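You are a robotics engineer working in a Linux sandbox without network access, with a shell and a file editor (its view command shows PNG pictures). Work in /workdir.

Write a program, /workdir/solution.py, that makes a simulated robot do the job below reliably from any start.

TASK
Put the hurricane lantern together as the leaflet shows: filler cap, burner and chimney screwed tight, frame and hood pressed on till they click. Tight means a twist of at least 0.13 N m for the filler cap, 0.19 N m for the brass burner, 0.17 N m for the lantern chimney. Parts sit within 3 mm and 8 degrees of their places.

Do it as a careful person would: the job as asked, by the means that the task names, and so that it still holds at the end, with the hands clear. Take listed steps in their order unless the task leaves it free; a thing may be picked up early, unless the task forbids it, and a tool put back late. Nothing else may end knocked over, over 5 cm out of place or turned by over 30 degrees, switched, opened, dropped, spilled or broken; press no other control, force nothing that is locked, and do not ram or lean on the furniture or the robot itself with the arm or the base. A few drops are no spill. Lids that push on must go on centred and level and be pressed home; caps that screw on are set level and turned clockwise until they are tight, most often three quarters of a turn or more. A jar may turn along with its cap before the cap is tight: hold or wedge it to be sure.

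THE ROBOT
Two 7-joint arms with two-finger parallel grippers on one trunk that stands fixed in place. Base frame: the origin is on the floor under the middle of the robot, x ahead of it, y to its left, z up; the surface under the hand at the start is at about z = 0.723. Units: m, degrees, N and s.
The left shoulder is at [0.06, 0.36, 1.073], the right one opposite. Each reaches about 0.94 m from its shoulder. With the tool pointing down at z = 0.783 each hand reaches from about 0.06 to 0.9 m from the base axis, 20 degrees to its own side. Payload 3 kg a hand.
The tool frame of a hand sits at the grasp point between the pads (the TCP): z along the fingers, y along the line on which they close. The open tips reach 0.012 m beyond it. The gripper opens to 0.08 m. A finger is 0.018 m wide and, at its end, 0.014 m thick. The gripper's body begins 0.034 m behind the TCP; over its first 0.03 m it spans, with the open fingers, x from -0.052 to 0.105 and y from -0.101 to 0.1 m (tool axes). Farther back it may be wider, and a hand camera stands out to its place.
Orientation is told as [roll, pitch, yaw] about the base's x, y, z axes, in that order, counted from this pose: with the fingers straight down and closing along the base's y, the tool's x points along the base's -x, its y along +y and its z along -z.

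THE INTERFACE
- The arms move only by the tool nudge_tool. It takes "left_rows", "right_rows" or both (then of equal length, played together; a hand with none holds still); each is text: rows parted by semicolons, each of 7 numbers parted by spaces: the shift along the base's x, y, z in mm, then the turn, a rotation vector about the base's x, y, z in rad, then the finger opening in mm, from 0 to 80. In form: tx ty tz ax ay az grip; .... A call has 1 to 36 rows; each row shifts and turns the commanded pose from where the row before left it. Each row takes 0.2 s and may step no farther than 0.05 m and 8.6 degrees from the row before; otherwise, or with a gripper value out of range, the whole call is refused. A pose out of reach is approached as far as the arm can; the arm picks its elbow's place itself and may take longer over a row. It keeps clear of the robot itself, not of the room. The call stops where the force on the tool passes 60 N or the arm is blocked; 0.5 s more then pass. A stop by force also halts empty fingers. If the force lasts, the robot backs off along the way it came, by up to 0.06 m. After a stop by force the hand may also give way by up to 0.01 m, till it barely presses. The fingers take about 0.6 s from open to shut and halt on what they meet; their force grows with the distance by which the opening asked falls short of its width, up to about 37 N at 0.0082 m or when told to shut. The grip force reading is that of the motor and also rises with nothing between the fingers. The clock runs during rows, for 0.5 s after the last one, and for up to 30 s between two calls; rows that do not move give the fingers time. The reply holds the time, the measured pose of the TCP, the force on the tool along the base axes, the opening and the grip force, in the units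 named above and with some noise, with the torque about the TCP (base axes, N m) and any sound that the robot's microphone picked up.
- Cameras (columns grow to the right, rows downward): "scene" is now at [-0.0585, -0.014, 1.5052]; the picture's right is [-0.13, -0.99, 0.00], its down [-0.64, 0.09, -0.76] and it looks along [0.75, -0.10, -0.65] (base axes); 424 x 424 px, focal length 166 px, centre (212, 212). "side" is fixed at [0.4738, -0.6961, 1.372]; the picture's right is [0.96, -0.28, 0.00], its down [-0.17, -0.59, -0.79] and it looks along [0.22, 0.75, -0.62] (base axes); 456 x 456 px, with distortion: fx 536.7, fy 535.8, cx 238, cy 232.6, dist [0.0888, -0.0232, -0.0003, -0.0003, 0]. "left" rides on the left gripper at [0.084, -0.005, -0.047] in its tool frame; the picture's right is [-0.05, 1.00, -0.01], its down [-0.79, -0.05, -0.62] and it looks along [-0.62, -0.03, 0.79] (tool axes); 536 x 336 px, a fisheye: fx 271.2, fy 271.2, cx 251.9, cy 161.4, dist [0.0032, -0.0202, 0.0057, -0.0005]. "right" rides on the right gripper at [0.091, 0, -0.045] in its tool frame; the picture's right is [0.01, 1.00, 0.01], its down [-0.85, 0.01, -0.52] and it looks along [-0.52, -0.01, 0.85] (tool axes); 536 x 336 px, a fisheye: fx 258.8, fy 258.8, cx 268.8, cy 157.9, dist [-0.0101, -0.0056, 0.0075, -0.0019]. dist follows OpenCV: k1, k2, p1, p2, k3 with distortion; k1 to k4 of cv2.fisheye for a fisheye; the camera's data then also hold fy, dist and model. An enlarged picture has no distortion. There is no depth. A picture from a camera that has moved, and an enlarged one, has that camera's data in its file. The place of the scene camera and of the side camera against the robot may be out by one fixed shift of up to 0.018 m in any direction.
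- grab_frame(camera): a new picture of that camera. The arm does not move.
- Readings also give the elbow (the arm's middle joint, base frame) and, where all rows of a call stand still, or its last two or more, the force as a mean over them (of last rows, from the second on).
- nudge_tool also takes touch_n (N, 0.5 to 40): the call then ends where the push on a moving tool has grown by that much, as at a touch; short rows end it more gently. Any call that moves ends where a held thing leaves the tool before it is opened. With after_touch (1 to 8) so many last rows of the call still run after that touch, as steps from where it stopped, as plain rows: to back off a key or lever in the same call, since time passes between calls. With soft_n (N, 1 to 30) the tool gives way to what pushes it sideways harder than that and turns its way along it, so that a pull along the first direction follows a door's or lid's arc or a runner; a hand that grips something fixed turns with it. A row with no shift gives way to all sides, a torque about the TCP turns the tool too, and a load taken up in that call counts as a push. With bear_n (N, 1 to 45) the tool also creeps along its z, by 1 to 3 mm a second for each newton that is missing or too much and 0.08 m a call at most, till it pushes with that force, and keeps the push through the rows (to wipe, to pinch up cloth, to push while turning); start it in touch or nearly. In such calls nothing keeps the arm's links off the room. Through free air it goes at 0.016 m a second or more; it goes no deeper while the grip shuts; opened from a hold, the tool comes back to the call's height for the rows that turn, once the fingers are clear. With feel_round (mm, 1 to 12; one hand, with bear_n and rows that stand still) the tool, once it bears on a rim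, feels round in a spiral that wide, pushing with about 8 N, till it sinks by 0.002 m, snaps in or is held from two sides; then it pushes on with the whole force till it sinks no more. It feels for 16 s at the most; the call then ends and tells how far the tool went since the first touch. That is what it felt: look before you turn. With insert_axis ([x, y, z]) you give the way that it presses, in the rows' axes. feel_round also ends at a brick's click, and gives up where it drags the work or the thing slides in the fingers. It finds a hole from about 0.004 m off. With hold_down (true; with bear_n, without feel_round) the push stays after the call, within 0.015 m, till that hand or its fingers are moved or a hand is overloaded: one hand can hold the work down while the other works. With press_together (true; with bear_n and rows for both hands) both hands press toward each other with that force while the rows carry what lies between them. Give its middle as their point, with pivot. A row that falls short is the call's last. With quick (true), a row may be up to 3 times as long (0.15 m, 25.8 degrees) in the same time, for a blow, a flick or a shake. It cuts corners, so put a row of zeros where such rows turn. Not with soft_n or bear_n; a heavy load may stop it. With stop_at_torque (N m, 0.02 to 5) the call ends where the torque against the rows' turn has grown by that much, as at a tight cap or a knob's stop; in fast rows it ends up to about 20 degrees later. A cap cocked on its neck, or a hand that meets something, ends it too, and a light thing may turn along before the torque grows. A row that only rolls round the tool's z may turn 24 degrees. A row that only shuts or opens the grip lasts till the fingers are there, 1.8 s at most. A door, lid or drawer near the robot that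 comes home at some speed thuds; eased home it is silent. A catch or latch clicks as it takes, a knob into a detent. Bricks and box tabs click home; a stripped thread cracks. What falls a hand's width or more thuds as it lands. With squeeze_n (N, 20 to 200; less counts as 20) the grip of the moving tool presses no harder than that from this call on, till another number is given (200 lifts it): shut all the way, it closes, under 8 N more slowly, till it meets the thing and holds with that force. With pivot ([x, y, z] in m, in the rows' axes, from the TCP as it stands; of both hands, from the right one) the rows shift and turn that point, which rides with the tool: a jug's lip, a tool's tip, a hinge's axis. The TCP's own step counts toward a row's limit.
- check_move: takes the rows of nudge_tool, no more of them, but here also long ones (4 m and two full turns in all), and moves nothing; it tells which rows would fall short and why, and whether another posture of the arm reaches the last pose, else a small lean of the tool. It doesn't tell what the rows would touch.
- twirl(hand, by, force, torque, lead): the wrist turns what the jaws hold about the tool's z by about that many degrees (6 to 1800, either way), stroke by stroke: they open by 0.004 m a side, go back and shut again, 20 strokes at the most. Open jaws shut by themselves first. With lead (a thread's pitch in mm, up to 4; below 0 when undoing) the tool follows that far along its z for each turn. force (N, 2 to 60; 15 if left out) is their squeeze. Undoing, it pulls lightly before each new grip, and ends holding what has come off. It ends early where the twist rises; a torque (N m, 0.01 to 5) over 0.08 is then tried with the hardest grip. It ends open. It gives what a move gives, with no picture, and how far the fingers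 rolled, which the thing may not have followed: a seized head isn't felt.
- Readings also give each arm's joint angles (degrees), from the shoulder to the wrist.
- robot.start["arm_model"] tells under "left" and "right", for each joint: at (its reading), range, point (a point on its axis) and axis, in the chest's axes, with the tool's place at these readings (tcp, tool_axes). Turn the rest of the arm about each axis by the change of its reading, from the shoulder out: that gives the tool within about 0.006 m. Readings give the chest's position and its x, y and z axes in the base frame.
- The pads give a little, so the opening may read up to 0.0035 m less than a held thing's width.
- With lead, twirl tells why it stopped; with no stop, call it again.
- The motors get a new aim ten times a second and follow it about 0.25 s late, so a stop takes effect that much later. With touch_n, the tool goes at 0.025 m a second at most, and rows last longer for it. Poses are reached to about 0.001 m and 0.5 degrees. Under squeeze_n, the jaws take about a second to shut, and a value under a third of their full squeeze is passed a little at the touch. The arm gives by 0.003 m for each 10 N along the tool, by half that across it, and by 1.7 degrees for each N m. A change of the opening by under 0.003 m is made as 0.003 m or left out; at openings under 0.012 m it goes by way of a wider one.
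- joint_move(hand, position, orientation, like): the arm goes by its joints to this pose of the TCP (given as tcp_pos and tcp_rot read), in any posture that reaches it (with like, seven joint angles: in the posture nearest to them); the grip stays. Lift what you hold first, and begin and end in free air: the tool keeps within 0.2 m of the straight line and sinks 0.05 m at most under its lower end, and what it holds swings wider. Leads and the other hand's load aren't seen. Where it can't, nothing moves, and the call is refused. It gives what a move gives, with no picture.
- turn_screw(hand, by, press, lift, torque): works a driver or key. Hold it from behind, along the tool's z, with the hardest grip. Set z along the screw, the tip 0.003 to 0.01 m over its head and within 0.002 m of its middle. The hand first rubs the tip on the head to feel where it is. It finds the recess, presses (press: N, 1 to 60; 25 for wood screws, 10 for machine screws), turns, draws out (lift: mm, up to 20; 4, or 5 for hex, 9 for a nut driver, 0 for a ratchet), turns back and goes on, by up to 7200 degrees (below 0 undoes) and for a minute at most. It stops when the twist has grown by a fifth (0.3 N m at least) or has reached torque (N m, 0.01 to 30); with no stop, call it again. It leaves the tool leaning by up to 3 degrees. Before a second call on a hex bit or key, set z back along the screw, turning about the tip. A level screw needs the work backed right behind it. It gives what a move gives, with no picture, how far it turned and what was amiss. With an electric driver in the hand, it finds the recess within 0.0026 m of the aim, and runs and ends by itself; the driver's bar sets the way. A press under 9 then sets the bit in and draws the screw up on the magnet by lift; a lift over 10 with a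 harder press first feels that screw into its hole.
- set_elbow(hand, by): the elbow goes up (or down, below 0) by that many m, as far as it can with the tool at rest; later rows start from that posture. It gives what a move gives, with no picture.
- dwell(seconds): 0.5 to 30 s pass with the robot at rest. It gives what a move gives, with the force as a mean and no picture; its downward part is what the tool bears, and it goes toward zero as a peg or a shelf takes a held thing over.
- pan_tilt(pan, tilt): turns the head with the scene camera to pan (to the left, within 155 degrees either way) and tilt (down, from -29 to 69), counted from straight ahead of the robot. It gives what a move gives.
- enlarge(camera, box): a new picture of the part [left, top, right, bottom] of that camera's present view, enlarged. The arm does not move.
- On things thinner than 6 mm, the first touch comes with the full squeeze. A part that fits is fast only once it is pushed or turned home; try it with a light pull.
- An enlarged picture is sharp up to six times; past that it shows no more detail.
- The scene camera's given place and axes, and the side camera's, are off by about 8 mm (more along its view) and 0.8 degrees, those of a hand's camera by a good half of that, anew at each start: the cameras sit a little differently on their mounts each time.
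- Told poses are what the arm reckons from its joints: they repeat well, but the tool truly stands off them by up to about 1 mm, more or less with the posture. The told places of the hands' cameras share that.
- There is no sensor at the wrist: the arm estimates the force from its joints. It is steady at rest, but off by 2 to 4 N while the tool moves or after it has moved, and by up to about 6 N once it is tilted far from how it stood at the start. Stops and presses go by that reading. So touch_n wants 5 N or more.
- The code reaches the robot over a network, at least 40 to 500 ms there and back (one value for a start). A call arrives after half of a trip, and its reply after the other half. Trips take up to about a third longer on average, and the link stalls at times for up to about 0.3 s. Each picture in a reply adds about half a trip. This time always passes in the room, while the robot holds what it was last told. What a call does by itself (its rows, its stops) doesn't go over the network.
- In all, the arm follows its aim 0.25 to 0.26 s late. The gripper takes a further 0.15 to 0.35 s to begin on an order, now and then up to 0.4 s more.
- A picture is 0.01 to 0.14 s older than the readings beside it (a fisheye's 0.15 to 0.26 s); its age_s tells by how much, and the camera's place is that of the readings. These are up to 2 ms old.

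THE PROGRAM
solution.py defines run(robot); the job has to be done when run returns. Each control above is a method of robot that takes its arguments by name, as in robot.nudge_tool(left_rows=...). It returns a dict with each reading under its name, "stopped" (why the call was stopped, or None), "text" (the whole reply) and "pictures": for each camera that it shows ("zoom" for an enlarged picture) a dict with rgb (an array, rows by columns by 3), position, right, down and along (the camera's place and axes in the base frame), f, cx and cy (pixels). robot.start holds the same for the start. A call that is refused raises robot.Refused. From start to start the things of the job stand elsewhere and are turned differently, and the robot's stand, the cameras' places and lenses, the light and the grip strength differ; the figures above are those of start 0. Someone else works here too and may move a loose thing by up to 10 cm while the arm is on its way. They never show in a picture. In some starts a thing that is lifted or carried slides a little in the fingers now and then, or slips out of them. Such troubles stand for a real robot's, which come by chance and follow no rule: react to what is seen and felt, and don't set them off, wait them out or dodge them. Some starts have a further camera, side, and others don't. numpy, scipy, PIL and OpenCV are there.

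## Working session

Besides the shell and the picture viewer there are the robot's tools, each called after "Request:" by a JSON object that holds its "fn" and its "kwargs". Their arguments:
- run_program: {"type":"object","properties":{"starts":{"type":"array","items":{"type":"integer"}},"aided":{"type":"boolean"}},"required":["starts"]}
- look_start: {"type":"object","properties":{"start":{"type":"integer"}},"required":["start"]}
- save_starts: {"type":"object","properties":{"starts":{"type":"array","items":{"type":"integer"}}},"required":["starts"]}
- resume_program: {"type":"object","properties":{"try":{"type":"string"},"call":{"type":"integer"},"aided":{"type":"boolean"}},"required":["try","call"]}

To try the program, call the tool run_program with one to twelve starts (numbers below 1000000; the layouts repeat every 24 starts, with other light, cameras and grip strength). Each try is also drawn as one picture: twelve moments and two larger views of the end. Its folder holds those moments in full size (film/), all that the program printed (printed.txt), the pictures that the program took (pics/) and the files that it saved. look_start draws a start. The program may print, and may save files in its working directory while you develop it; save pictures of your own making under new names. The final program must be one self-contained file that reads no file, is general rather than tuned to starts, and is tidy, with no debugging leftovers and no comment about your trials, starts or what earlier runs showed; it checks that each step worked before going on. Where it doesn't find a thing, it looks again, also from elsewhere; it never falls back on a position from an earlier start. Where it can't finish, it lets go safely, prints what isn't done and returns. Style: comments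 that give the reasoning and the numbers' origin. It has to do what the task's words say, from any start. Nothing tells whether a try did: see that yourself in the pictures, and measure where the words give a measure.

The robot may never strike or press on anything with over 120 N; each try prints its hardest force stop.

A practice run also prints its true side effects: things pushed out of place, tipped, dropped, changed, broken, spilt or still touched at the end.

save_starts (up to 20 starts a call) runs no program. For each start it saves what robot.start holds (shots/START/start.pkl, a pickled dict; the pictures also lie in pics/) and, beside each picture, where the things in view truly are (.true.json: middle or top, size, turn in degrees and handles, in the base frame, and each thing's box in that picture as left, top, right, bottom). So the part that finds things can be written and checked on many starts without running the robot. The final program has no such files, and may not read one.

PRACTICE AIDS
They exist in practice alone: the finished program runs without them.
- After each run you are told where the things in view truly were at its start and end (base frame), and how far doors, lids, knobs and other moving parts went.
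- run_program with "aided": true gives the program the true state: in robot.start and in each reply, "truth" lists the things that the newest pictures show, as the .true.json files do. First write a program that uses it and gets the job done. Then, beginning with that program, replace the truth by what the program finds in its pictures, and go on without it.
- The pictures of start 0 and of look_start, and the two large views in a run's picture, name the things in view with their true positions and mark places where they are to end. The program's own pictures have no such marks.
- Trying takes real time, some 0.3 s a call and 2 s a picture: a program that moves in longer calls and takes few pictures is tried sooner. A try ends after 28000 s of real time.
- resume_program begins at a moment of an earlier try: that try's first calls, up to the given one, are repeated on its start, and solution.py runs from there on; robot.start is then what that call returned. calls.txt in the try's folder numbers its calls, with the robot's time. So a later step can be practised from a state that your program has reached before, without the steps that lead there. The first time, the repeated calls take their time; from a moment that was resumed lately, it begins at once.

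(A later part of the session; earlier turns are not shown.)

```bash
cd /workdir; mkdir -p dev view; cat > dev/truth.py <<'E'
import json,pickle,glob
def truth(s):
    T={}
    for c in ['scene','side','left','right']:
        try: d=json.load(open(f'/workdir/shots/{s}/pics/000_{c}.true.json'))
        except: continue
        for x in d['things']: T.setdefault(x['name'],x)
    return T
def start(s): return pickle.load(open(f'/workdir/shots/{s}/start.pkl','rb'))
PARTS=['lantern tank','wick holder','brass burner','burner cone','globe plate','glass globe','wire guard','lantern frame','lantern chimney','lantern hood','filler cap']
E
cd dev; python3 -c "
from truth import *
for p in PARTS:
    print(p)
    for s in range(24):
        x=truth(s).get(p)
        print('  ',s, None if x is None else (x['centre'],x['size'],x['yaw'],x['tilt'],x['foot_top_z']))
"
```

```text
lantern tank
   0 ([0.787, -0.013, 0.752], [0.116, 0.116, 0.046], 20.0, 0, [0.729, 0.775])
   1 ([0.758, 0.114, 0.755], [0.115, 0.115, 0.045], 7.0, 0, [0.732, 0.778])
   2 ([0.779, -0.032, 0.755], [0.124, 0.124, 0.049], -110.0, 0, [0.73, 0.779])
   3 ([0.778, 0.093, 0.758], [0.116, 0.116, 0.046], -98.0, 0, [0.735, 0.781])
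   4 ([0.791, 0.069, 0.75], [0.117, 0.117, 0.046], -88.0, 0, [0.727, 0.773])
   5 ([0.766, 0.124, 0.755], [0.115, 0.115, 0.046], -115.0, 0, [0.733, 0.778])
   6 ([0.787, 0.105, 0.749], [0.117, 0.117, 0.046], 2.0, 0, [0.726, 0.772])
   7 ([0.808, 0.106, 0.757], [0.122, 0.122, 0.048], -28.0, 0, [0.733, 0.781])
   8 ([0.785, 0.066, 0.745], [0.123, 0.123, 0.049], -98.0, 0, [0.721, 0.769])
   9 ([0.785, -0.011, 0.746], [0.115, 0.115, 0.045], -84.0, 0, [0.723, 0.769])
   10 ([0.8, -0.063, 0.757], [0.115, 0.115, 0.045], 83.0, 0, [0.734, 0.779])
   11 ([0.812, 0.167, 0.745], [0.115, 0.115, 0.045], -115.0, 0, [0.722, 0.768])
   12 ([0.796, 0.241, 0.753], [0.122, 0.122, 0.048], -39.0, 0, [0.728, 0.777])
   13 ([0.836, 0.153, 0.749], [0.122, 0.122, 0.048], 177.0, 0, [0.725, 0.774])
   14 ([0.786, 0.086, 0.745], [0.123, 0.123, 0.048], 155.0, 0, [0.721, 0.769])
   15 ([0.764, 0.197, 0.743], [0.118, 0.118, 0.047], -6.0, 0, [0.719, 0.766])
   16 ([0.779, 0.106, 0.742], [0.124, 0.124, 0.049], -18.0, 0, [0.717, 0.766])
   17 ([0.781, 0.204, 0.74], [0.115, 0.115, 0.045], -85.0, 0, [0.717, 0.763])
   18 ([0.774, 0.026, 0.749], [0.117, 0.117, 0.046], -91.0, 0, [0.726, 0.772])
   19 ([0.801, 0.233, 0.755], [0.118, 0.118, 0.047], 16.0, 0, [0.732, 0.779])
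   20 ([0.784, 0.091, 0.75], [0.118, 0.118, 0.047], -172.0, 0, [0.727, 0.774])
   21 ([0.773, 0.053, 0.748], [0.116, 0.116, 0.046], -82.0, 0, [0.725, 0.771])
   22 ([0.808, 0.155, 0.759], [0.115, 0.115, 0.045], 84.0, 0, [0.736, 0.782])
   23 ([0.763, 0.169, 0.742], [0.124, 0.124, 0.049], 101.0, 0, [0.717, 0.766])
wick holder
   0 ([0.911, 0.139, 0.755], [0.013, 0.013, 0.051], -23.0, 0, [0.729, 0.78])
   1 ([0.906, 0.195, 0.751], [0.013, 0.013, 0.051], 102.0, 0, [0.726, 0.777])
   2 ([0.908, 0.241, 0.758], [0.014, 0.014, 0.055], 54.0, 0, [0.73, 0.785])
   3 ([0.678, 0.332, 0.761], [0.013, 0.013, 0.052], -114.0, 0, [0.735, 0.787])
   4 ([0.644, 0.401, 0.746], [0.013, 0.013, 0.052], -16.0, 0, [0.72, 0.772])
   5 ([0.671, 0.381, 0.758], [0.013, 0.013, 0.051], 117.0, 0, [0.733, 0.784])
   6 ([0.81, 0.228, 0.752], [0.013, 0.013, 0.052], -45.0, 0, [0.726, 0.778])
   7 ([0.773, 0.379, 0.76], [0.014, 0.014, 0.054], -134.0, 0, [0.733, 0.787])
   8 ([0.722, 0.437, 0.748], [0.014, 0.014, 0.055], 42.0, 0, [0.721, 0.775])
   9 ([0.765, 0.099, 0.749], [0.013, 0.013, 0.051], 95.0, 0, [0.723, 0.775])
   10 ([0.911, 0.175, 0.753], [0.013, 0.013, 0.051], -96.0, 0, [0.728, 0.779])
   11 ([0.563, 0.438, 0.742], [0.013, 0.013, 0.051], 54.0, 0, [0.716, 0.767])
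   12 ([0.675, 0.435, 0.755], [0.014, 0.014, 0.054], -44.0, 0, [0.728, 0.783])
   13 ([0.766, 0.45, 0.737], [0.014, 0.014, 0.054], 163.0, 51, [0.713, 0.762])
   14 ([0.828, 0.436, 0.748], [0.014, 0.014, 0.054], 113.0, 0, [0.721, 0.775])
   15 ([0.779, 0.343, 0.746], [0.013, 0.013, 0.052], -51.0, 0, [0.719, 0.772])
   16 ([0.822, 0.456, 0.745], [0.014, 0.014, 0.055], 159.0, 0, [0.717, 0.772])
   17 ([0.765, 0.288, 0.743], [0.013, 0.013, 0.051], 0.0, 0, [0.717, 0.768])
   18 ([0.878, 0.215, 0.745], [0.013, 0.013, 0.052], -105.0, 0, [0.719, 0.771])
   19 ([0.604, 0.513, 0.758], [0.013, 0.013, 0.052], -132.0, 0, [0.732, 0.784])
   20 ([0.843, 0.235, 0.753], [0.013, 0.013, 0.052], -144.0, 0, [0.727, 0.779])
   21 ([0.87, 0.123, 0.751], [0.013, 0.013, 0.051], 166.0, 0, [0.725, 0.777])
   22 ([0.768, 0.295, 0.762], [0.013, 0.013, 0.051], 149.0, 0, [0.736, 0.787])
   23 ([0.561, 0.457, 0.745], [0.014, 0.014, 0.055], 172.0, 0, [0.717, 0.772])
brass burner
   0 ([0.699, 0.157, 0.744], [0.033, 0.033, 0.03], 106.0, 0, [0.729, 0.759])
   1 ([0.729, 0.235, 0.747], [0.033, 0.033, 0.03], -83.0, 0, [0.732, 0.762])
   2 ([0.652, 0.21, 0.746], [0.036, 0.036, 0.032], -114.0, 0, [0.73, 0.762])
   3 ([0.56, 0.14, 0.744], [0.033, 0.033, 0.03], 103.0, 0, [0.729, 0.759])
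   4 ([0.607, 0.256, 0.74], [0.034, 0.034, 0.03], 130.0, 22, [0.718, 0.763])
   5 ([0.549, 0.182, 0.741], [0.033, 0.033, 0.03], -53.0, 0, [0.726, 0.756])
   6 ([0.602, 0.236, 0.735], [0.034, 0.034, 0.03], -21.0, 0, [0.719, 0.75])
   7 ([0.673, 0.246, 0.748], [0.035, 0.035, 0.032], -122.0, 0, [0.733, 0.764])
   8 ([0.574, 0.077, 0.73], [0.035, 0.035, 0.032], 46.0, 0, [0.714, 0.745])
   9 ([0.568, -0.039, 0.732], [0.033, 0.033, 0.03], -61.0, 0, [0.717, 0.747])
   10 ([0.58, -0.069, 0.742], [0.033, 0.033, 0.03], 99.0, 0, [0.727, 0.757])
   11 ([0.551, 0.099, 0.731], [0.033, 0.033, 0.03], -169.0, 0, [0.716, 0.746])
   12 ([0.601, 0.367, 0.744], [0.035, 0.035, 0.032], -116.0, 0, [0.728, 0.76])
   13 ([0.682, 0.246, 0.741], [0.035, 0.035, 0.032], -48.0, 0, [0.725, 0.757])
   14 ([0.583, 0.082, 0.73], [0.035, 0.035, 0.032], -166.0, 0, [0.714, 0.745])
   15 ([0.584, 0.113, 0.728], [0.034, 0.034, 0.031], 122.0, 0, [0.713, 0.743])
   16 ([0.684, 0.259, 0.733], [0.036, 0.036, 0.032], 133.0, 0, [0.717, 0.749])
   17 ([0.65, 0.19, 0.732], [0.033, 0.033, 0.03], -60.0, 0, [0.717, 0.747])
   18 ([0.697, 0.183, 0.741], [0.034, 0.034, 0.03], -128.0, 0, [0.726, 0.756])
   19 ([0.581, 0.244, 0.74], [0.034, 0.034, 0.031], -150.0, 0, [0.725, 0.756])
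   20 ([0.592, 0.222, 0.742], [0.034, 0.034, 0.03], 95.0, 0, [0.727, 0.757])
   21 ([0.655, 0.022, 0.74], [0.033, 0.033, 0.03], 75.0, 0, [0.725, 0.755])
   22 ([0.703, 0.314, 0.751], [0.033, 0.033, 0.03], -116.0, 0, [0.736, 0.766])
   23 ([0.557, 0.273, 0.73], [0.036, 0.036, 0.032], 102.0, 15, [0.71, 0.751])
burner cone
   0 ([0.774, 0.088, 0.753], [0.048, 0.048, 0.048], -47.0, 0, [0.729, 0.777])
   1 ([0.661, -0.057, 0.756], [0.047, 0.047, 0.047], -21.0, 0, [0.732, 0.779])
   2 ([0.644, -0.146, 0.756], [0.051, 0.051, 0.051], 4.0, 0, [0.73, 0.781])
   3 ([0.642, 0.004, 0.759], [0.048, 0.048, 0.048], 168.0, 0, [0.735, 0.783])
   4 ([0.759, -0.075, 0.751], [0.048, 0.048, 0.048], 28.0, 0, [0.727, 0.775])
   5 ([0.652, 0.075, 0.756], [0.047, 0.047, 0.047], 10.0, 0, [0.733, 0.78])
   6 ([0.667, 0.009, 0.75], [0.048, 0.048, 0.048], 69.0, 0, [0.726, 0.774])
   7 ([0.691, 0.036, 0.758], [0.05, 0.05, 0.05], 153.0, 0, [0.733, 0.783])
   8 ([0.753, -0.04, 0.746], [0.05, 0.05, 0.051], 141.0, 0, [0.721, 0.771])
   9 ([0.872, 0.13, 0.747], [0.047, 0.047, 0.047], 174.0, 0, [0.723, 0.771])
   10 ([0.746, 0.217, 0.758], [0.047, 0.047, 0.047], 18.0, 0, [0.734, 0.781])
   11 ([0.707, 0.353, 0.746], [0.047, 0.047, 0.047], -19.0, 0, [0.722, 0.77])
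   12 ([0.706, 0.061, 0.754], [0.05, 0.05, 0.05], -52.0, 0, [0.728, 0.779])
   13 ([0.595, 0.369, 0.75], [0.05, 0.05, 0.05], 157.0, 0, [0.725, 0.776])
   14 ([0.786, 0.202, 0.746], [0.05, 0.05, 0.05], 133.0, 0, [0.721, 0.771])
   15 ([0.688, 0.016, 0.744], [0.049, 0.049, 0.049], -63.0, 0, [0.719, 0.768])
   16 ([0.636, 0.014, 0.743], [0.051, 0.051, 0.051], 125.0, 0, [0.717, 0.768])
   17 ([0.7, 0.065, 0.741], [0.047, 0.047, 0.047], -3.0, 0, [0.717, 0.765])
   18 ([0.678, -0.036, 0.75], [0.048, 0.048, 0.048], 91.0, 0, [0.726, 0.774])
   19 ([0.662, 0.144, 0.756], [0.049, 0.049, 0.049], -111.0, 0, [0.732, 0.781])
   20 ([0.7, 0.179, 0.751], [0.048, 0.048, 0.049], -173.0, 0, [0.727, 0.776])
   21 ([0.789, 0.161, 0.749], [0.047, 0.047, 0.048], 67.0, 0, [0.725, 0.773])
   22 ([0.585, 0.438, 0.757], [0.047, 0.047, 0.047], -19.0, 10, [0.729, 0.785])
   23 ([0.697, 0.287, 0.743], [0.051, 0.051, 0.051], 81.0, 0, [0.717, 0.768])
globe plate
   0 ([0.838, 0.209, 0.745], [0.082, 0.082, 0.008], 110.0, 0, [0.74, 0.749])
   1 ([0.811, 0.291, 0.747], [0.081, 0.081, 0.008], -124.0, 0, [0.743, 0.752])
   2 ([0.834, 0.271, 0.747], [0.088, 0.088, 0.009], -9.0, 0, [0.742, 0.751])
   3 ([0.794, 0.365, 0.751], [0.082, 0.082, 0.008], 35.0, 0, [0.746, 0.755])
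   4 ([0.793, 0.331, 0.742], [0.083, 0.083, 0.008], -31.0, 0, [0.738, 0.747])
   5 ([0.77, 0.381, 0.748], [0.082, 0.082, 0.008], 18.0, 0, [0.744, 0.752])
   6 ([0.83, 0.319, 0.742], [0.083, 0.083, 0.008], 170.0, 0, [0.737, 0.746])
   7 ([0.842, 0.358, 0.749], [0.087, 0.087, 0.009], -73.0, 0, [0.744, 0.753])
   8 ([0.829, 0.359, 0.737], [0.087, 0.087, 0.009], -120.0, 0, [0.733, 0.741])
   9 ([0.829, 0.255, 0.739], [0.082, 0.082, 0.008], 72.0, 0, [0.735, 0.743])
   10 ([0.813, 0.178, 0.749], [0.082, 0.082, 0.008], -113.0, 0, [0.745, 0.753])
   11 ([0.761, 0.449, 0.738], [0.082, 0.082, 0.008], -10.0, 0, [0.734, 0.742])
   12 ([0.768, 0.48, 0.745], [0.087, 0.087, 0.009], 173.0, 0, [0.74, 0.749])
   13 ([0.784, 0.36, 0.742], [0.087, 0.087, 0.009], -96.0, 0, [0.737, 0.746])
   14 ([0.822, 0.384, 0.737], [0.087, 0.087, 0.009], -12.0, 0, [0.733, 0.741])
   15 ([0.813, 0.409, 0.735], [0.084, 0.084, 0.009], -59.0, 0, [0.731, 0.739])
   16 ([0.76, 0.401, 0.734], [0.088, 0.088, 0.009], -3.0, 0, [0.729, 0.738])
   17 ([0.796, 0.454, 0.733], [0.082, 0.082, 0.008], -109.0, 0, [0.728, 0.737])
   18 ([0.771, 0.318, 0.742], [0.083, 0.083, 0.009], -6.0, 0, [0.737, 0.746])
   19 ([0.79, 0.476, 0.748], [0.084, 0.084, 0.009], 59.0, 0, [0.743, 0.752])
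   20 ([0.766, 0.33, 0.743], [0.084, 0.084, 0.009], 48.0, 0, [0.738, 0.747])
   21 ([0.798, 0.293, 0.741], [0.082, 0.082, 0.008], 48.0, 0, [0.737, 0.745])
   22 ([0.785, 0.411, 0.752], [0.081, 0.081, 0.008], -141.0, 0, [0.747, 0.756])
   23 ([0.746, 0.468, 0.734], [0.088, 0.088, 0.009], 5.0, 0, [0.729, 0.738])
glass globe
   0 ([0.828, -0.172, 0.765], [0.069, 0.069, 0.071], -132.0, 0, [0.729, 0.8])
   1 ([0.79, -0.117, 0.767], [0.068, 0.068, 0.07], -166.0, 0, [0.732, 0.802])
   2 ([0.838, -0.177, 0.768], [0.074, 0.074, 0.076], 140.0, 0, [0.73, 0.806])
   3 ([0.752, -0.059, 0.771], [0.069, 0.069, 0.071], 23.0, 0, [0.735, 0.806])
   4 ([0.845, -0.079, 0.763], [0.07, 0.07, 0.072], -144.0, 0, [0.727, 0.799])
   5 ([0.807, -0.072, 0.768], [0.069, 0.069, 0.071], 116.0, 0, [0.733, 0.803])
   6 ([0.794, -0.07, 0.762], [0.069, 0.069, 0.072], -44.0, 0, [0.726, 0.798])
   7 ([0.825, -0.028, 0.77], [0.073, 0.073, 0.075], -127.0, 0, [0.733, 0.807])
   8 ([0.705, -0.198, 0.758], [0.073, 0.073, 0.075], -87.0, 0, [0.721, 0.796])
   9 ([0.809, -0.172, 0.759], [0.068, 0.068, 0.071], 102.0, 0, [0.723, 0.794])
   10 ([0.816, -0.188, 0.769], [0.068, 0.068, 0.071], -177.0, 0, [0.734, 0.805])
   11 ([0.644, 0.083, 0.758], [0.068, 0.068, 0.071], -93.0, 0, [0.722, 0.793])
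   12 ([0.849, 0.108, 0.766], [0.073, 0.073, 0.075], -33.0, 0, [0.728, 0.803])
   13 ([0.888, -0.061, 0.763], [0.073, 0.073, 0.075], -84.0, 0, [0.725, 0.8])
   14 ([0.83, -0.048, 0.758], [0.073, 0.073, 0.075], 166.0, 0, [0.721, 0.796])
   15 ([0.873, 0.022, 0.756], [0.07, 0.07, 0.073], -40.0, 0, [0.719, 0.792])
   16 ([0.816, -0.013, 0.755], [0.074, 0.074, 0.076], -170.0, 0, [0.717, 0.793])
   17 ([0.875, 0.084, 0.752], [0.068, 0.068, 0.07], 44.0, 0, [0.717, 0.788])
   18 ([0.836, -0.095, 0.762], [0.07, 0.07, 0.072], -119.0, 0, [0.726, 0.798])
   19 ([0.818, 0.035, 0.768], [0.07, 0.07, 0.072], -70.0, 0, [0.732, 0.804])
   20 ([0.73, -0.104, 0.763], [0.07, 0.07, 0.072], -10.0, 0, [0.727, 0.799])
   21 ([0.841, -0.099, 0.761], [0.069, 0.069, 0.071], 41.0, 0, [0.725, 0.796])
   22 ([0.778, 0.006, 0.772], [0.068, 0.068, 0.07], -137.0, 0, [0.736, 0.807])
   23 ([0.823, 0.066, 0.755], [0.074, 0.074, 0.076], 173.0, 0, [0.717, 0.793])
wire guard
   0 ([0.811, -0.286, 0.752], [0.078, 0.078, 0.048], -138.0, 0, [0.728, 0.777])
   1 ([0.823, -0.241, 0.755], [0.077, 0.077, 0.048], 140.0, 0, [0.731, 0.779])
   2 ([0.827, -0.293, 0.755], [0.083, 0.083, 0.052], -89.0, 0, [0.729, 0.781])
   3 ([0.92, -0.184, 0.756], [0.078, 0.078, 0.048], 163.0, 7, [0.727, 0.786])
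   4 ([0.853, -0.215, 0.75], [0.079, 0.079, 0.049], 12.0, 0, [0.726, 0.775])
   5 ([0.888, -0.169, 0.754], [0.078, 0.078, 0.048], 179.0, 7, [0.725, 0.783])
   6 ([0.844, -0.225, 0.75], [0.079, 0.079, 0.049], 150.0, 0, [0.725, 0.774])
   7 ([0.881, -0.15, 0.757], [0.082, 0.082, 0.051], -79.0, 0, [0.732, 0.783])
   8 ([0.86, -0.188, 0.745], [0.083, 0.083, 0.051], 152.0, 0, [0.72, 0.771])
   9 ([0.783, -0.29, 0.747], [0.077, 0.077, 0.048], 82.0, 0, [0.723, 0.771])
   10 ([0.793, -0.327, 0.757], [0.077, 0.077, 0.048], 61.0, 0, [0.733, 0.781])
   11 ([0.84, -0.066, 0.746], [0.077, 0.077, 0.048], 158.0, 0, [0.722, 0.77])
   12 ([0.862, -0.041, 0.753], [0.082, 0.082, 0.051], 123.0, 0, [0.728, 0.779])
   13 ([0.84, -0.207, 0.75], [0.082, 0.082, 0.051], -45.0, 0, [0.724, 0.775])
   14 ([0.799, -0.193, 0.745], [0.082, 0.082, 0.051], 138.0, 0, [0.72, 0.771])
   15 ([0.828, -0.112, 0.743], [0.08, 0.08, 0.049], 109.0, 0, [0.718, 0.768])
   16 ([0.854, -0.136, 0.742], [0.083, 0.083, 0.052], -129.0, 0, [0.716, 0.768])
   17 ([0.867, -0.094, 0.74], [0.077, 0.077, 0.048], 112.0, 0, [0.717, 0.764])
   18 ([0.787, -0.246, 0.75], [0.079, 0.079, 0.049], 31.0, 0, [0.725, 0.774])
   19 ([0.841, -0.049, 0.756], [0.08, 0.08, 0.049], -142.0, 0, [0.731, 0.78])
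   20 ([0.861, -0.177, 0.751], [0.079, 0.079, 0.049], 148.0, 0, [0.726, 0.775])
   21 ([0.828, -0.248, 0.749], [0.078, 0.078, 0.048], 29.0, 0, [0.725, 0.773])
   22 ([0.814, -0.148, 0.759], [0.077, 0.077, 0.048], 145.0, 0, [0.736, 0.783])
   23 ([0.844, -0.101, 0.742], [0.083, 0.083, 0.052], -109.0, 0, [0.717, 0.768])
lantern frame
   0 ([0.657, -0.25, 0.748], [0.121, 0.059, 0.114], -167.0, 75, [0.705, 0.791])
   1 ([0.666, -0.227, 0.749], [0.12, 0.058, 0.113], 118.0, 72, [0.704, 0.794])
   2 ([0.689, -0.231, 0.75], [0.129, 0.063, 0.122], 27.0, 75, [0.704, 0.797])
   3 ([0.734, -0.186, 0.754], [0.121, 0.059, 0.114], -75.0, 75, [0.711, 0.798])
   4 ([0.677, -0.189, 0.744], [0.122, 0.06, 0.115], 159.0, 73, [0.695, 0.794])
   5 ([0.659, -0.064, 0.751], [0.121, 0.059, 0.114], 168.0, 74, [0.707, 0.795])
   6 ([0.717, -0.137, 0.784], [0.122, 0.059, 0.115], -49.0, 0, [0.726, 0.841])
   7 ([0.679, -0.141, 0.749], [0.128, 0.062, 0.12], 80.0, 71, [0.7, 0.798])
   8 ([0.614, -0.118, 0.737], [0.128, 0.063, 0.121], 92.0, 71, [0.688, 0.787])
   9 ([0.597, -0.234, 0.739], [0.12, 0.059, 0.113], -127.0, 79, [0.699, 0.778])
   10 ([0.666, -0.348, 0.753], [0.12, 0.059, 0.113], -58.0, 75, [0.71, 0.796])
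   11 ([0.684, -0.104, 0.741], [0.12, 0.059, 0.113], 71.0, 75, [0.698, 0.784])
   12 ([0.699, -0.051, 0.748], [0.128, 0.062, 0.12], 147.0, 74, [0.7, 0.795])
   13 ([0.722, -0.159, 0.747], [0.128, 0.062, 0.12], 90.0, 77, [0.698, 0.795])
   14 ([0.669, -0.181, 0.741], [0.128, 0.062, 0.121], -10.0, 75, [0.695, 0.787])
   15 ([0.681, -0.102, 0.737], [0.124, 0.06, 0.116], 87.0, 73, [0.69, 0.784])
   16 ([0.692, -0.155, 0.737], [0.129, 0.063, 0.122], 61.0, 74, [0.687, 0.786])
   17 ([0.739, -0.036, 0.736], [0.12, 0.058, 0.113], -174.0, 75, [0.693, 0.779])
   18 ([0.663, -0.201, 0.743], [0.122, 0.06, 0.115], 105.0, 72, [0.694, 0.792])
   19 ([0.685, -0.024, 0.751], [0.124, 0.06, 0.116], -160.0, 75, [0.707, 0.796])
   20 ([0.672, -0.208, 0.745], [0.123, 0.06, 0.116], -180.0, 73, [0.695, 0.795])
   21 ([0.697, -0.262, 0.742], [0.121, 0.059, 0.114], 140.0, 72, [0.694, 0.79])
   22 ([0.679, -0.101, 0.755], [0.12, 0.058, 0.113], -64.0, 75, [0.712, 0.798])
   23 ([0.679, -0.014, 0.738], [0.129, 0.063, 0.122], -165.0, 75, [0.691, 0.784])
lantern chimney
   0 ([0.668, -0.115, 0.745], [0.047, 0.047, 0.032], -79.0, 0, [0.729, 0.761])
   1 ([0.878, 0.15, 0.748], [0.046, 0.046, 0.031], -127.0, 0, [0.732, 0.764])
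   2 ([0.733, 0.303, 0.747], [0.05, 0.05, 0.034], 0.0, 0, [0.73, 0.764])
   3 ([0.744, 0.191, 0.751], [0.047, 0.047, 0.032], -111.0, 0, [0.735, 0.767])
   4 ([0.845, 0.231, 0.743], [0.047, 0.047, 0.032], -173.0, 0, [0.727, 0.759])
   5 ([0.81, 0.208, 0.748], [0.046, 0.046, 0.032], -77.0, 0, [0.733, 0.764])
   6 ([0.904, 0.253, 0.742], [0.047, 0.047, 0.032], -83.0, 0, [0.726, 0.758])
   7 ([0.818, 0.254, 0.749], [0.049, 0.049, 0.033], 48.0, 0, [0.733, 0.766])
   8 ([0.847, 0.191, 0.737], [0.049, 0.049, 0.034], 136.0, 0, [0.721, 0.754])
   9 ([0.633, -0.086, 0.739], [0.046, 0.046, 0.032], -57.0, 0, [0.723, 0.755])
   10 ([0.686, -0.159, 0.75], [0.046, 0.046, 0.032], 21.0, 0, [0.734, 0.766])
   11 ([0.667, 0.018, 0.738], [0.046, 0.046, 0.032], 80.0, 0, [0.722, 0.754])
   12 ([0.722, 0.386, 0.745], [0.049, 0.049, 0.034], -4.0, 0, [0.728, 0.762])
   13 ([0.662, -0.018, 0.742], [0.049, 0.049, 0.034], 5.0, 0, [0.725, 0.759])
   14 ([0.668, 0.027, 0.738], [0.049, 0.049, 0.034], 29.0, 0, [0.721, 0.754])
   15 ([0.891, 0.274, 0.735], [0.048, 0.048, 0.032], -22.0, 0, [0.719, 0.752])
   16 ([0.855, 0.235, 0.734], [0.05, 0.05, 0.034], 165.0, 0, [0.717, 0.751])
   17 ([0.801, 0.338, 0.733], [0.046, 0.046, 0.031], -163.0, 0, [0.717, 0.749])
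   18 ([0.808, 0.232, 0.742], [0.047, 0.047, 0.032], 24.0, 0, [0.726, 0.758])
   19 ([0.823, 0.384, 0.748], [0.048, 0.048, 0.032], 174.0, 0, [0.732, 0.764])
   20 ([0.648, 0.0, 0.743], [0.047, 0.047, 0.032], -35.0, 0, [0.727, 0.759])
   21 ([0.669, -0.04, 0.741], [0.046, 0.046, 0.032], 98.0, 0, [0.725, 0.757])
   22 ([0.664, 0.055, 0.752], [0.046, 0.046, 0.031], 88.0, 0, [0.736, 0.768])
   23 ([0.63, 0.109, 0.734], [0.05, 0.05, 0.034], -68.0, 0, [0.717, 0.751])
lantern hood
   0 ([0.538, -0.065, 0.737], [0.055, 0.055, 0.028], 80.0, 0, [0.723, 0.751])
   1 ([0.559, -0.09, 0.74], [0.055, 0.055, 0.028], 47.0, 0, [0.726, 0.753])
   2 ([0.605, 0.078, 0.742], [0.059, 0.059, 0.03], 138.0, 8, [0.721, 0.762])
   3 ([0.645, 0.272, 0.749], [0.055, 0.055, 0.028], -166.0, 0, [0.735, 0.763])
   4 ([0.583, 0.139, 0.734], [0.056, 0.056, 0.028], -12.0, 0, [0.72, 0.749])
   5 ([0.542, 0.026, 0.74], [0.055, 0.055, 0.028], -73.0, 0, [0.726, 0.754])
   6 ([0.67, 0.156, 0.74], [0.056, 0.056, 0.028], -79.0, 0, [0.726, 0.754])
   7 ([0.608, 0.043, 0.74], [0.058, 0.058, 0.03], 161.0, 0, [0.726, 0.755])
   8 ([0.668, 0.222, 0.736], [0.059, 0.059, 0.03], -68.0, 0, [0.721, 0.75])
   9 ([0.566, 0.14, 0.731], [0.055, 0.055, 0.028], -24.0, 0, [0.717, 0.745])
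   10 ([0.59, 0.05, 0.741], [0.055, 0.055, 0.028], -163.0, 0, [0.728, 0.755])
   11 ([0.625, 0.261, 0.736], [0.055, 0.055, 0.028], -148.0, 0, [0.722, 0.75])
   12 ([0.624, 0.215, 0.743], [0.058, 0.058, 0.03], 165.0, 0, [0.728, 0.758])
   13 ([0.664, 0.108, 0.74], [0.058, 0.058, 0.03], -140.0, 0, [0.725, 0.755])
   14 ([0.606, 0.204, 0.733], [0.058, 0.058, 0.03], 32.0, 10, [0.712, 0.755])
   15 ([0.739, 0.306, 0.734], [0.056, 0.056, 0.029], 39.0, 0, [0.719, 0.748])
   16 ([0.595, 0.174, 0.732], [0.059, 0.059, 0.03], -105.0, 0, [0.717, 0.747])
   17 ([0.596, 0.021, 0.725], [0.055, 0.055, 0.028], -16.0, 0, [0.711, 0.739])
   18 ([0.562, -0.102, 0.734], [0.056, 0.056, 0.028], 106.0, 0, [0.72, 0.748])
   19 ([0.572, 0.162, 0.74], [0.056, 0.056, 0.029], 70.0, 0, [0.725, 0.754])
   20 ([0.55, 0.032, 0.735], [0.056, 0.056, 0.029], 105.0, 0, [0.72, 0.749])
   21 ([0.569, 0.134, 0.733], [0.055, 0.055, 0.028], -116.0, 0, [0.719, 0.747])
   22 ([0.528, 0.224, 0.744], [0.055, 0.055, 0.028], 130.0, 0, [0.73, 0.758])
   23 ([0.555, 0.121, 0.725], [0.059, 0.059, 0.03], 26.0, 0, [0.71, 0.74])
filler cap
   0 ([0.613, 0.128, 0.73], [0.022, 0.022, 0.014], -158.0, 0, [0.723, 0.737])
   1 ([0.571, 0.005, 0.733], [0.022, 0.022, 0.014], -23.0, 0, [0.726, 0.74])
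   2 ([0.766, 0.166, 0.738], [0.024, 0.024, 0.015], -120.0, 0, [0.73, 0.745])
   3 ([0.558, 0.277, 0.736], [0.022, 0.022, 0.014], -31.0, 0, [0.729, 0.743])
   4 ([0.677, 0.098, 0.734], [0.023, 0.023, 0.014], 137.0, 0, [0.727, 0.741])
   5 ([0.696, 0.253, 0.74], [0.022, 0.022, 0.014], -109.0, 0, [0.733, 0.747])
   6 ([0.604, -0.141, 0.727], [0.023, 0.023, 0.014], 145.0, 0, [0.719, 0.734])
   7 ([0.762, 0.234, 0.74], [0.024, 0.024, 0.015], -32.0, 0, [0.733, 0.747])
   8 ([0.718, 0.279, 0.728], [0.024, 0.024, 0.015], -151.0, 0, [0.721, 0.736])
   9 ([0.637, -0.006, 0.73], [0.022, 0.022, 0.014], 124.0, 0, [0.723, 0.737])
   10 ([0.694, -0.087, 0.741], [0.022, 0.022, 0.014], -143.0, 0, [0.734, 0.748])
   11 ([0.561, 0.376, 0.723], [0.022, 0.022, 0.014], 139.0, 0, [0.716, 0.73])
   12 ([0.563, 0.296, 0.729], [0.024, 0.024, 0.015], 142.0, 0, [0.721, 0.736])
   13 ([0.62, 0.214, 0.733], [0.024, 0.024, 0.015], -63.0, 0, [0.725, 0.74])
   14 ([0.637, 0.296, 0.728], [0.024, 0.024, 0.015], 87.0, 0, [0.721, 0.736])
   15 ([0.646, 0.345, 0.726], [0.023, 0.023, 0.014], 106.0, 0, [0.719, 0.734])
   16 ([0.584, 0.267, 0.725], [0.024, 0.024, 0.015], -37.0, 0, [0.717, 0.732])
   17 ([0.58, 0.207, 0.718], [0.022, 0.022, 0.014], -170.0, 0, [0.711, 0.725])
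   18 ([0.624, 0.248, 0.733], [0.023, 0.023, 0.014], 123.0, 0, [0.726, 0.74])
   19 ([0.634, 0.303, 0.739], [0.023, 0.023, 0.014], 161.0, 0, [0.732, 0.746])
   20 ([0.682, 0.287, 0.734], [0.023, 0.023, 0.014], -130.0, 0, [0.727, 0.741])
   21 ([0.56, -0.166, 0.726], [0.022, 0.022, 0.014], 61.0, 0, [0.719, 0.733])
   22 ([0.621, 0.244, 0.743], [0.022, 0.022, 0.014], -73.0, 0, [0.736, 0.75])
   23 ([0.677, 0.383, 0.725], [0.024, 0.024, 0.015], -11.0, 0, [0.718, 0.732])
```

```bash
cd /workdir/dev; python3 -c "
from truth import *
import numpy as np, cv2
ims=[]
for s in range(24):
    st=start(s)
    print(s,list(st['pictures']),st['left_tcp_pos'],st['right_tcp_pos'],st['left_tcp_rot'],st['right_tcp_rot'],st['head pan, tilt'],[(k,v['centre'][:2]) for k,v in truth(s).items() if k not in PARTS and 'folded' not in k])
    ims.append(st['pictures']['side']['rgb'] if 'side' in st['pictures'] else np.zeros((456,456,3),'uint8'))
for k in range(2):
    m=np.vstack([np.hstack([cv2.resize(i,(456,456)) for i in ims[k*12+r*4:k*12+r*4+4]]) for r in range(3)])
    cv2.imwrite(f'/workdir/view/sides{k}.png',m[...,::-1])
"
```

```text
0 ['scene', 'right', 'left', 'side'] [0.6234, 0.2316, 1.0792] [0.47, -0.2468, 1.0015] [0.0, 0.0, 0.0] [0.0, -0.1, 0.1] [-7.6, 40.4] [('teal pile', [0.806, 0.44]), ('yellow baby t-shirt', [0.747, -0.502])]
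1 ['scene', 'right', 'left', 'side'] [0.6078, 0.2837, 1.044] [0.4523, -0.2741, 0.9868] [0.0, 0.0, -0.1] [0.0, -0.1, 0.0] [-6.3, 42.7] [('teal pile', [0.796, 0.501]), ('yellow baby t-shirt', [0.763, -0.442]), ('grey felt board', [0.753, 0.034])]
2 ['scene', 'right', 'left', 'side'] [0.5464, 0.2274, 1.0385] [0.551, -0.3508, 1.0092] [0.0, 0.0, 0.1] [0.0, 0.0, 0.1] [2.6, 39.5] [('yellow baby t-shirt', [0.779, -0.482]), ('pink washing basket', [0.774, -0.477]), ('teal pile', [0.816, 0.461]), ('grey felt board', [0.771, -0.006])]
3 ['scene', 'right', 'left', 'side'] [0.5552, 0.2375, 1.0591] [0.5809, -0.1731, 1.0853] [0.0, 0.0, 0.0] [0.0, 0.0, 0.0] [7.2, 51.7] [('grey felt board', [0.755, 0.101]), ('yellow baby t-shirt', [0.815, -0.37])]
4 ['scene', 'right', 'left', 'side'] [0.4904, 0.1669, 1.0571] [0.6535, -0.1977, 1.0272] [0.0, 0.0, 0.0] [-0.1, 0.1, 0.1] [3.7, 44.2] [('yellow baby t-shirt', [0.823, -0.408]), ('pink washing basket', [0.817, -0.403]), ('grey felt board', [0.763, 0.064])]
5 ['scene', 'right', 'left', 'side'] [0.5372, 0.2705, 1.0583] [0.5582, -0.12, 1.0381] [0.0, 0.0, 0.0] [-0.1, 0.0, 0.0] [3.6, 51.8] [('grey felt board', [0.732, 0.119]), ('yellow baby t-shirt', [0.779, -0.355]), ('pink washing basket', [0.773, -0.35])]
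6 ['scene', 'right', 'left', 'side'] [0.5724, 0.2396, 1.0314] [0.6134, -0.2592, 1.0069] [0.0, 0.0, 0.0] [0.1, -0.1, -0.1] [10.4, 53.9] [('yellow baby t-shirt', [0.813, -0.432]), ('pink washing basket', [0.808, -0.427]), ('grey felt board', [0.784, 0.055]), ('teal pile', [0.789, 0.511])]
7 ['scene', 'right', 'left', 'side'] [0.5948, 0.2936, 1.0281] [0.5222, -0.2396, 1.0174] [-0.1, 0.1, 0.2] [0.0, 0.0, 0.0] [1.9, 46.4] [('grey felt board', [0.796, 0.082]), ('teal pile', [0.813, 0.551]), ('yellow baby t-shirt', [0.832, -0.393]), ('pink washing basket', [0.826, -0.388])]
8 ['scene', 'right', 'left', 'side'] [0.5859, 0.2359, 1.0214] [0.4982, -0.1356, 1.0311] [-0.1, -0.1, 0.1] [0.0, 0.0, 0.0] [6.0, 46.4] [('grey felt board', [0.753, 0.088]), ('yellow baby t-shirt', [0.737, -0.388])]
9 ['scene', 'right', 'left', 'side'] [0.5873, 0.2524, 0.9888] [0.459, -0.2615, 1.066] [0.0, 0.0, -0.1] [0.0, 0.0, 0.0] [-6.5, 45.6] [('teal pile', [0.81, 0.453]), ('grey felt board', [0.752, 0.003])]
10 ['scene', 'right', 'left', 'side'] [0.649, 0.155, 1.017] [0.622, -0.2714, 1.0493] [0.0, 0.0, 0.0] [0.0, 0.0, 0.0] [-6.0, 44.6] [('teal pile', [0.797, 0.387]), ('grey felt board', [0.757, -0.08]), ('yellow baby t-shirt', [0.769, -0.556])]
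11 ['scene', 'right', 'left', 'side'] [0.5173, 0.3284, 1.0689] [0.4824, -0.0513, 1.0058] [0.0, 0.0, 0.0] [-0.1, 0.1, 0.0] [10.7, 42.1] [('grey felt board', [0.728, 0.187])]
12 ['scene', 'right', 'left', 'side'] [0.2969, 0.7068, 1.0125] [0.5741, -0.1091, 1.0625] [0.0, 0.0, 0.0] [0.0, 0.0, 0.0] [9.5, 36.3] [('yellow baby t-shirt', [0.827, -0.27]), ('pink washing basket', [0.821, -0.265])]
13 ['scene', 'right', 'left', 'side'] [0.4691, 0.3294, 0.9924] [0.6364, -0.1945, 1.0493] [0.0, 0.0, -0.1] [0.0, 0.0, 0.1] [0.9, 41.6] [('yellow baby t-shirt', [0.844, -0.39]), ('teal pile', [0.737, 0.548]), ('pink washing basket', [0.838, -0.385])]
14 ['scene', 'right', 'left', 'side'] [0.5118, 0.2331, 1.0485] [0.5466, -0.1432, 1.0678] [0.0, 0.0, 0.0] [0.0, 0.0, 0.0] [9.0, 51.8] [('grey felt board', [0.76, 0.11]), ('yellow baby t-shirt', [0.77, -0.366])]
15 ['scene', 'right', 'left', 'side'] [0.4171, 0.3075, 1.0602] [0.5884, -0.183, 1.0006] [0.0, 0.0, 0.0] [0.0, 0.0, 0.0] [3.0, 45.0] [('yellow baby t-shirt', [0.812, -0.334]), ('pink washing basket', [0.806, -0.329])]
16 ['scene', 'right', 'left', 'side'] [0.4926, 0.3119, 1.0013] [0.5157, -0.2102, 1.0398] [0.1, 0.1, 0.0] [0.1, 0.0, -0.1] [12.4, 54.0] [('grey felt board', [0.743, 0.117]), ('teal pile', [0.711, 0.585])]
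17 ['scene', 'right', 'left', 'side'] [0.5466, 0.3775, 1.0134] [0.5143, -0.1024, 0.9644] [0.0, 0.1, 0.1] [0.0, 0.0, 0.0] [15.0, 44.8] [('grey felt board', [0.766, 0.192]), ('yellow baby t-shirt', [0.822, -0.287]), ('teal pile', [0.736, 0.653]), ('pink washing basket', [0.816, -0.282])]
18 ['scene', 'right', 'left', 'side'] [0.6118, 0.2336, 1.0325] [0.5634, -0.2205, 1.0482] [0.0, 0.1, 0.0] [0.0, 0.0, 0.0] [0.3, 50.0] [('grey felt board', [0.745, 0.051]), ('teal pile', [0.729, 0.519]), ('yellow baby t-shirt', [0.815, -0.421])]
19 ['scene', 'right', 'left', 'side'] [0.4379, 0.3611, 1.0354] [0.573, -0.1199, 1.072] [0.0, 0.1, 0.0] [0.0, -0.1, 0.3] [17.7, 39.5] [('yellow baby t-shirt', [0.846, -0.258]), ('pink washing basket', [0.839, -0.254])]
20 ['scene', 'right', 'left', 'side'] [0.4815, 0.2692, 1.0561] [0.5146, -0.2179, 1.0807] [0.1, 0.0, -0.1] [0.0, 0.1, 0.0] [2.8, 35.5] []
21 ['scene', 'right', 'left', 'side'] [0.6336, 0.2384, 1.0455] [0.5141, -0.2439, 1.0226] [0.0, 0.1, 0.0] [0.0, 0.1, 0.1] [-7.4, 51.3] [('teal pile', [0.762, 0.497]), ('grey felt board', [0.759, 0.031]), ('yellow baby t-shirt', [0.785, -0.447])]
22 ['scene', 'right', 'left', 'side'] [0.418, 0.2989, 1.0364] [0.4834, -0.0419, 1.0126] [0.0, 0.0, 0.0] [0.0, 0.0, 0.0] [9.1, 44.9] [('grey felt board', [0.747, 0.151])]
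23 ['scene', 'right', 'left', 'side'] [0.5447, 0.392, 1.001] [0.4263, -0.5652, 0.9862] [0.0, 0.0, 0.0] [0.0, -0.1, 0.0] [13.5, 52.0] [('teal pile', [0.7, 0.653]), ('grey felt board', [0.725, 0.184])]
```

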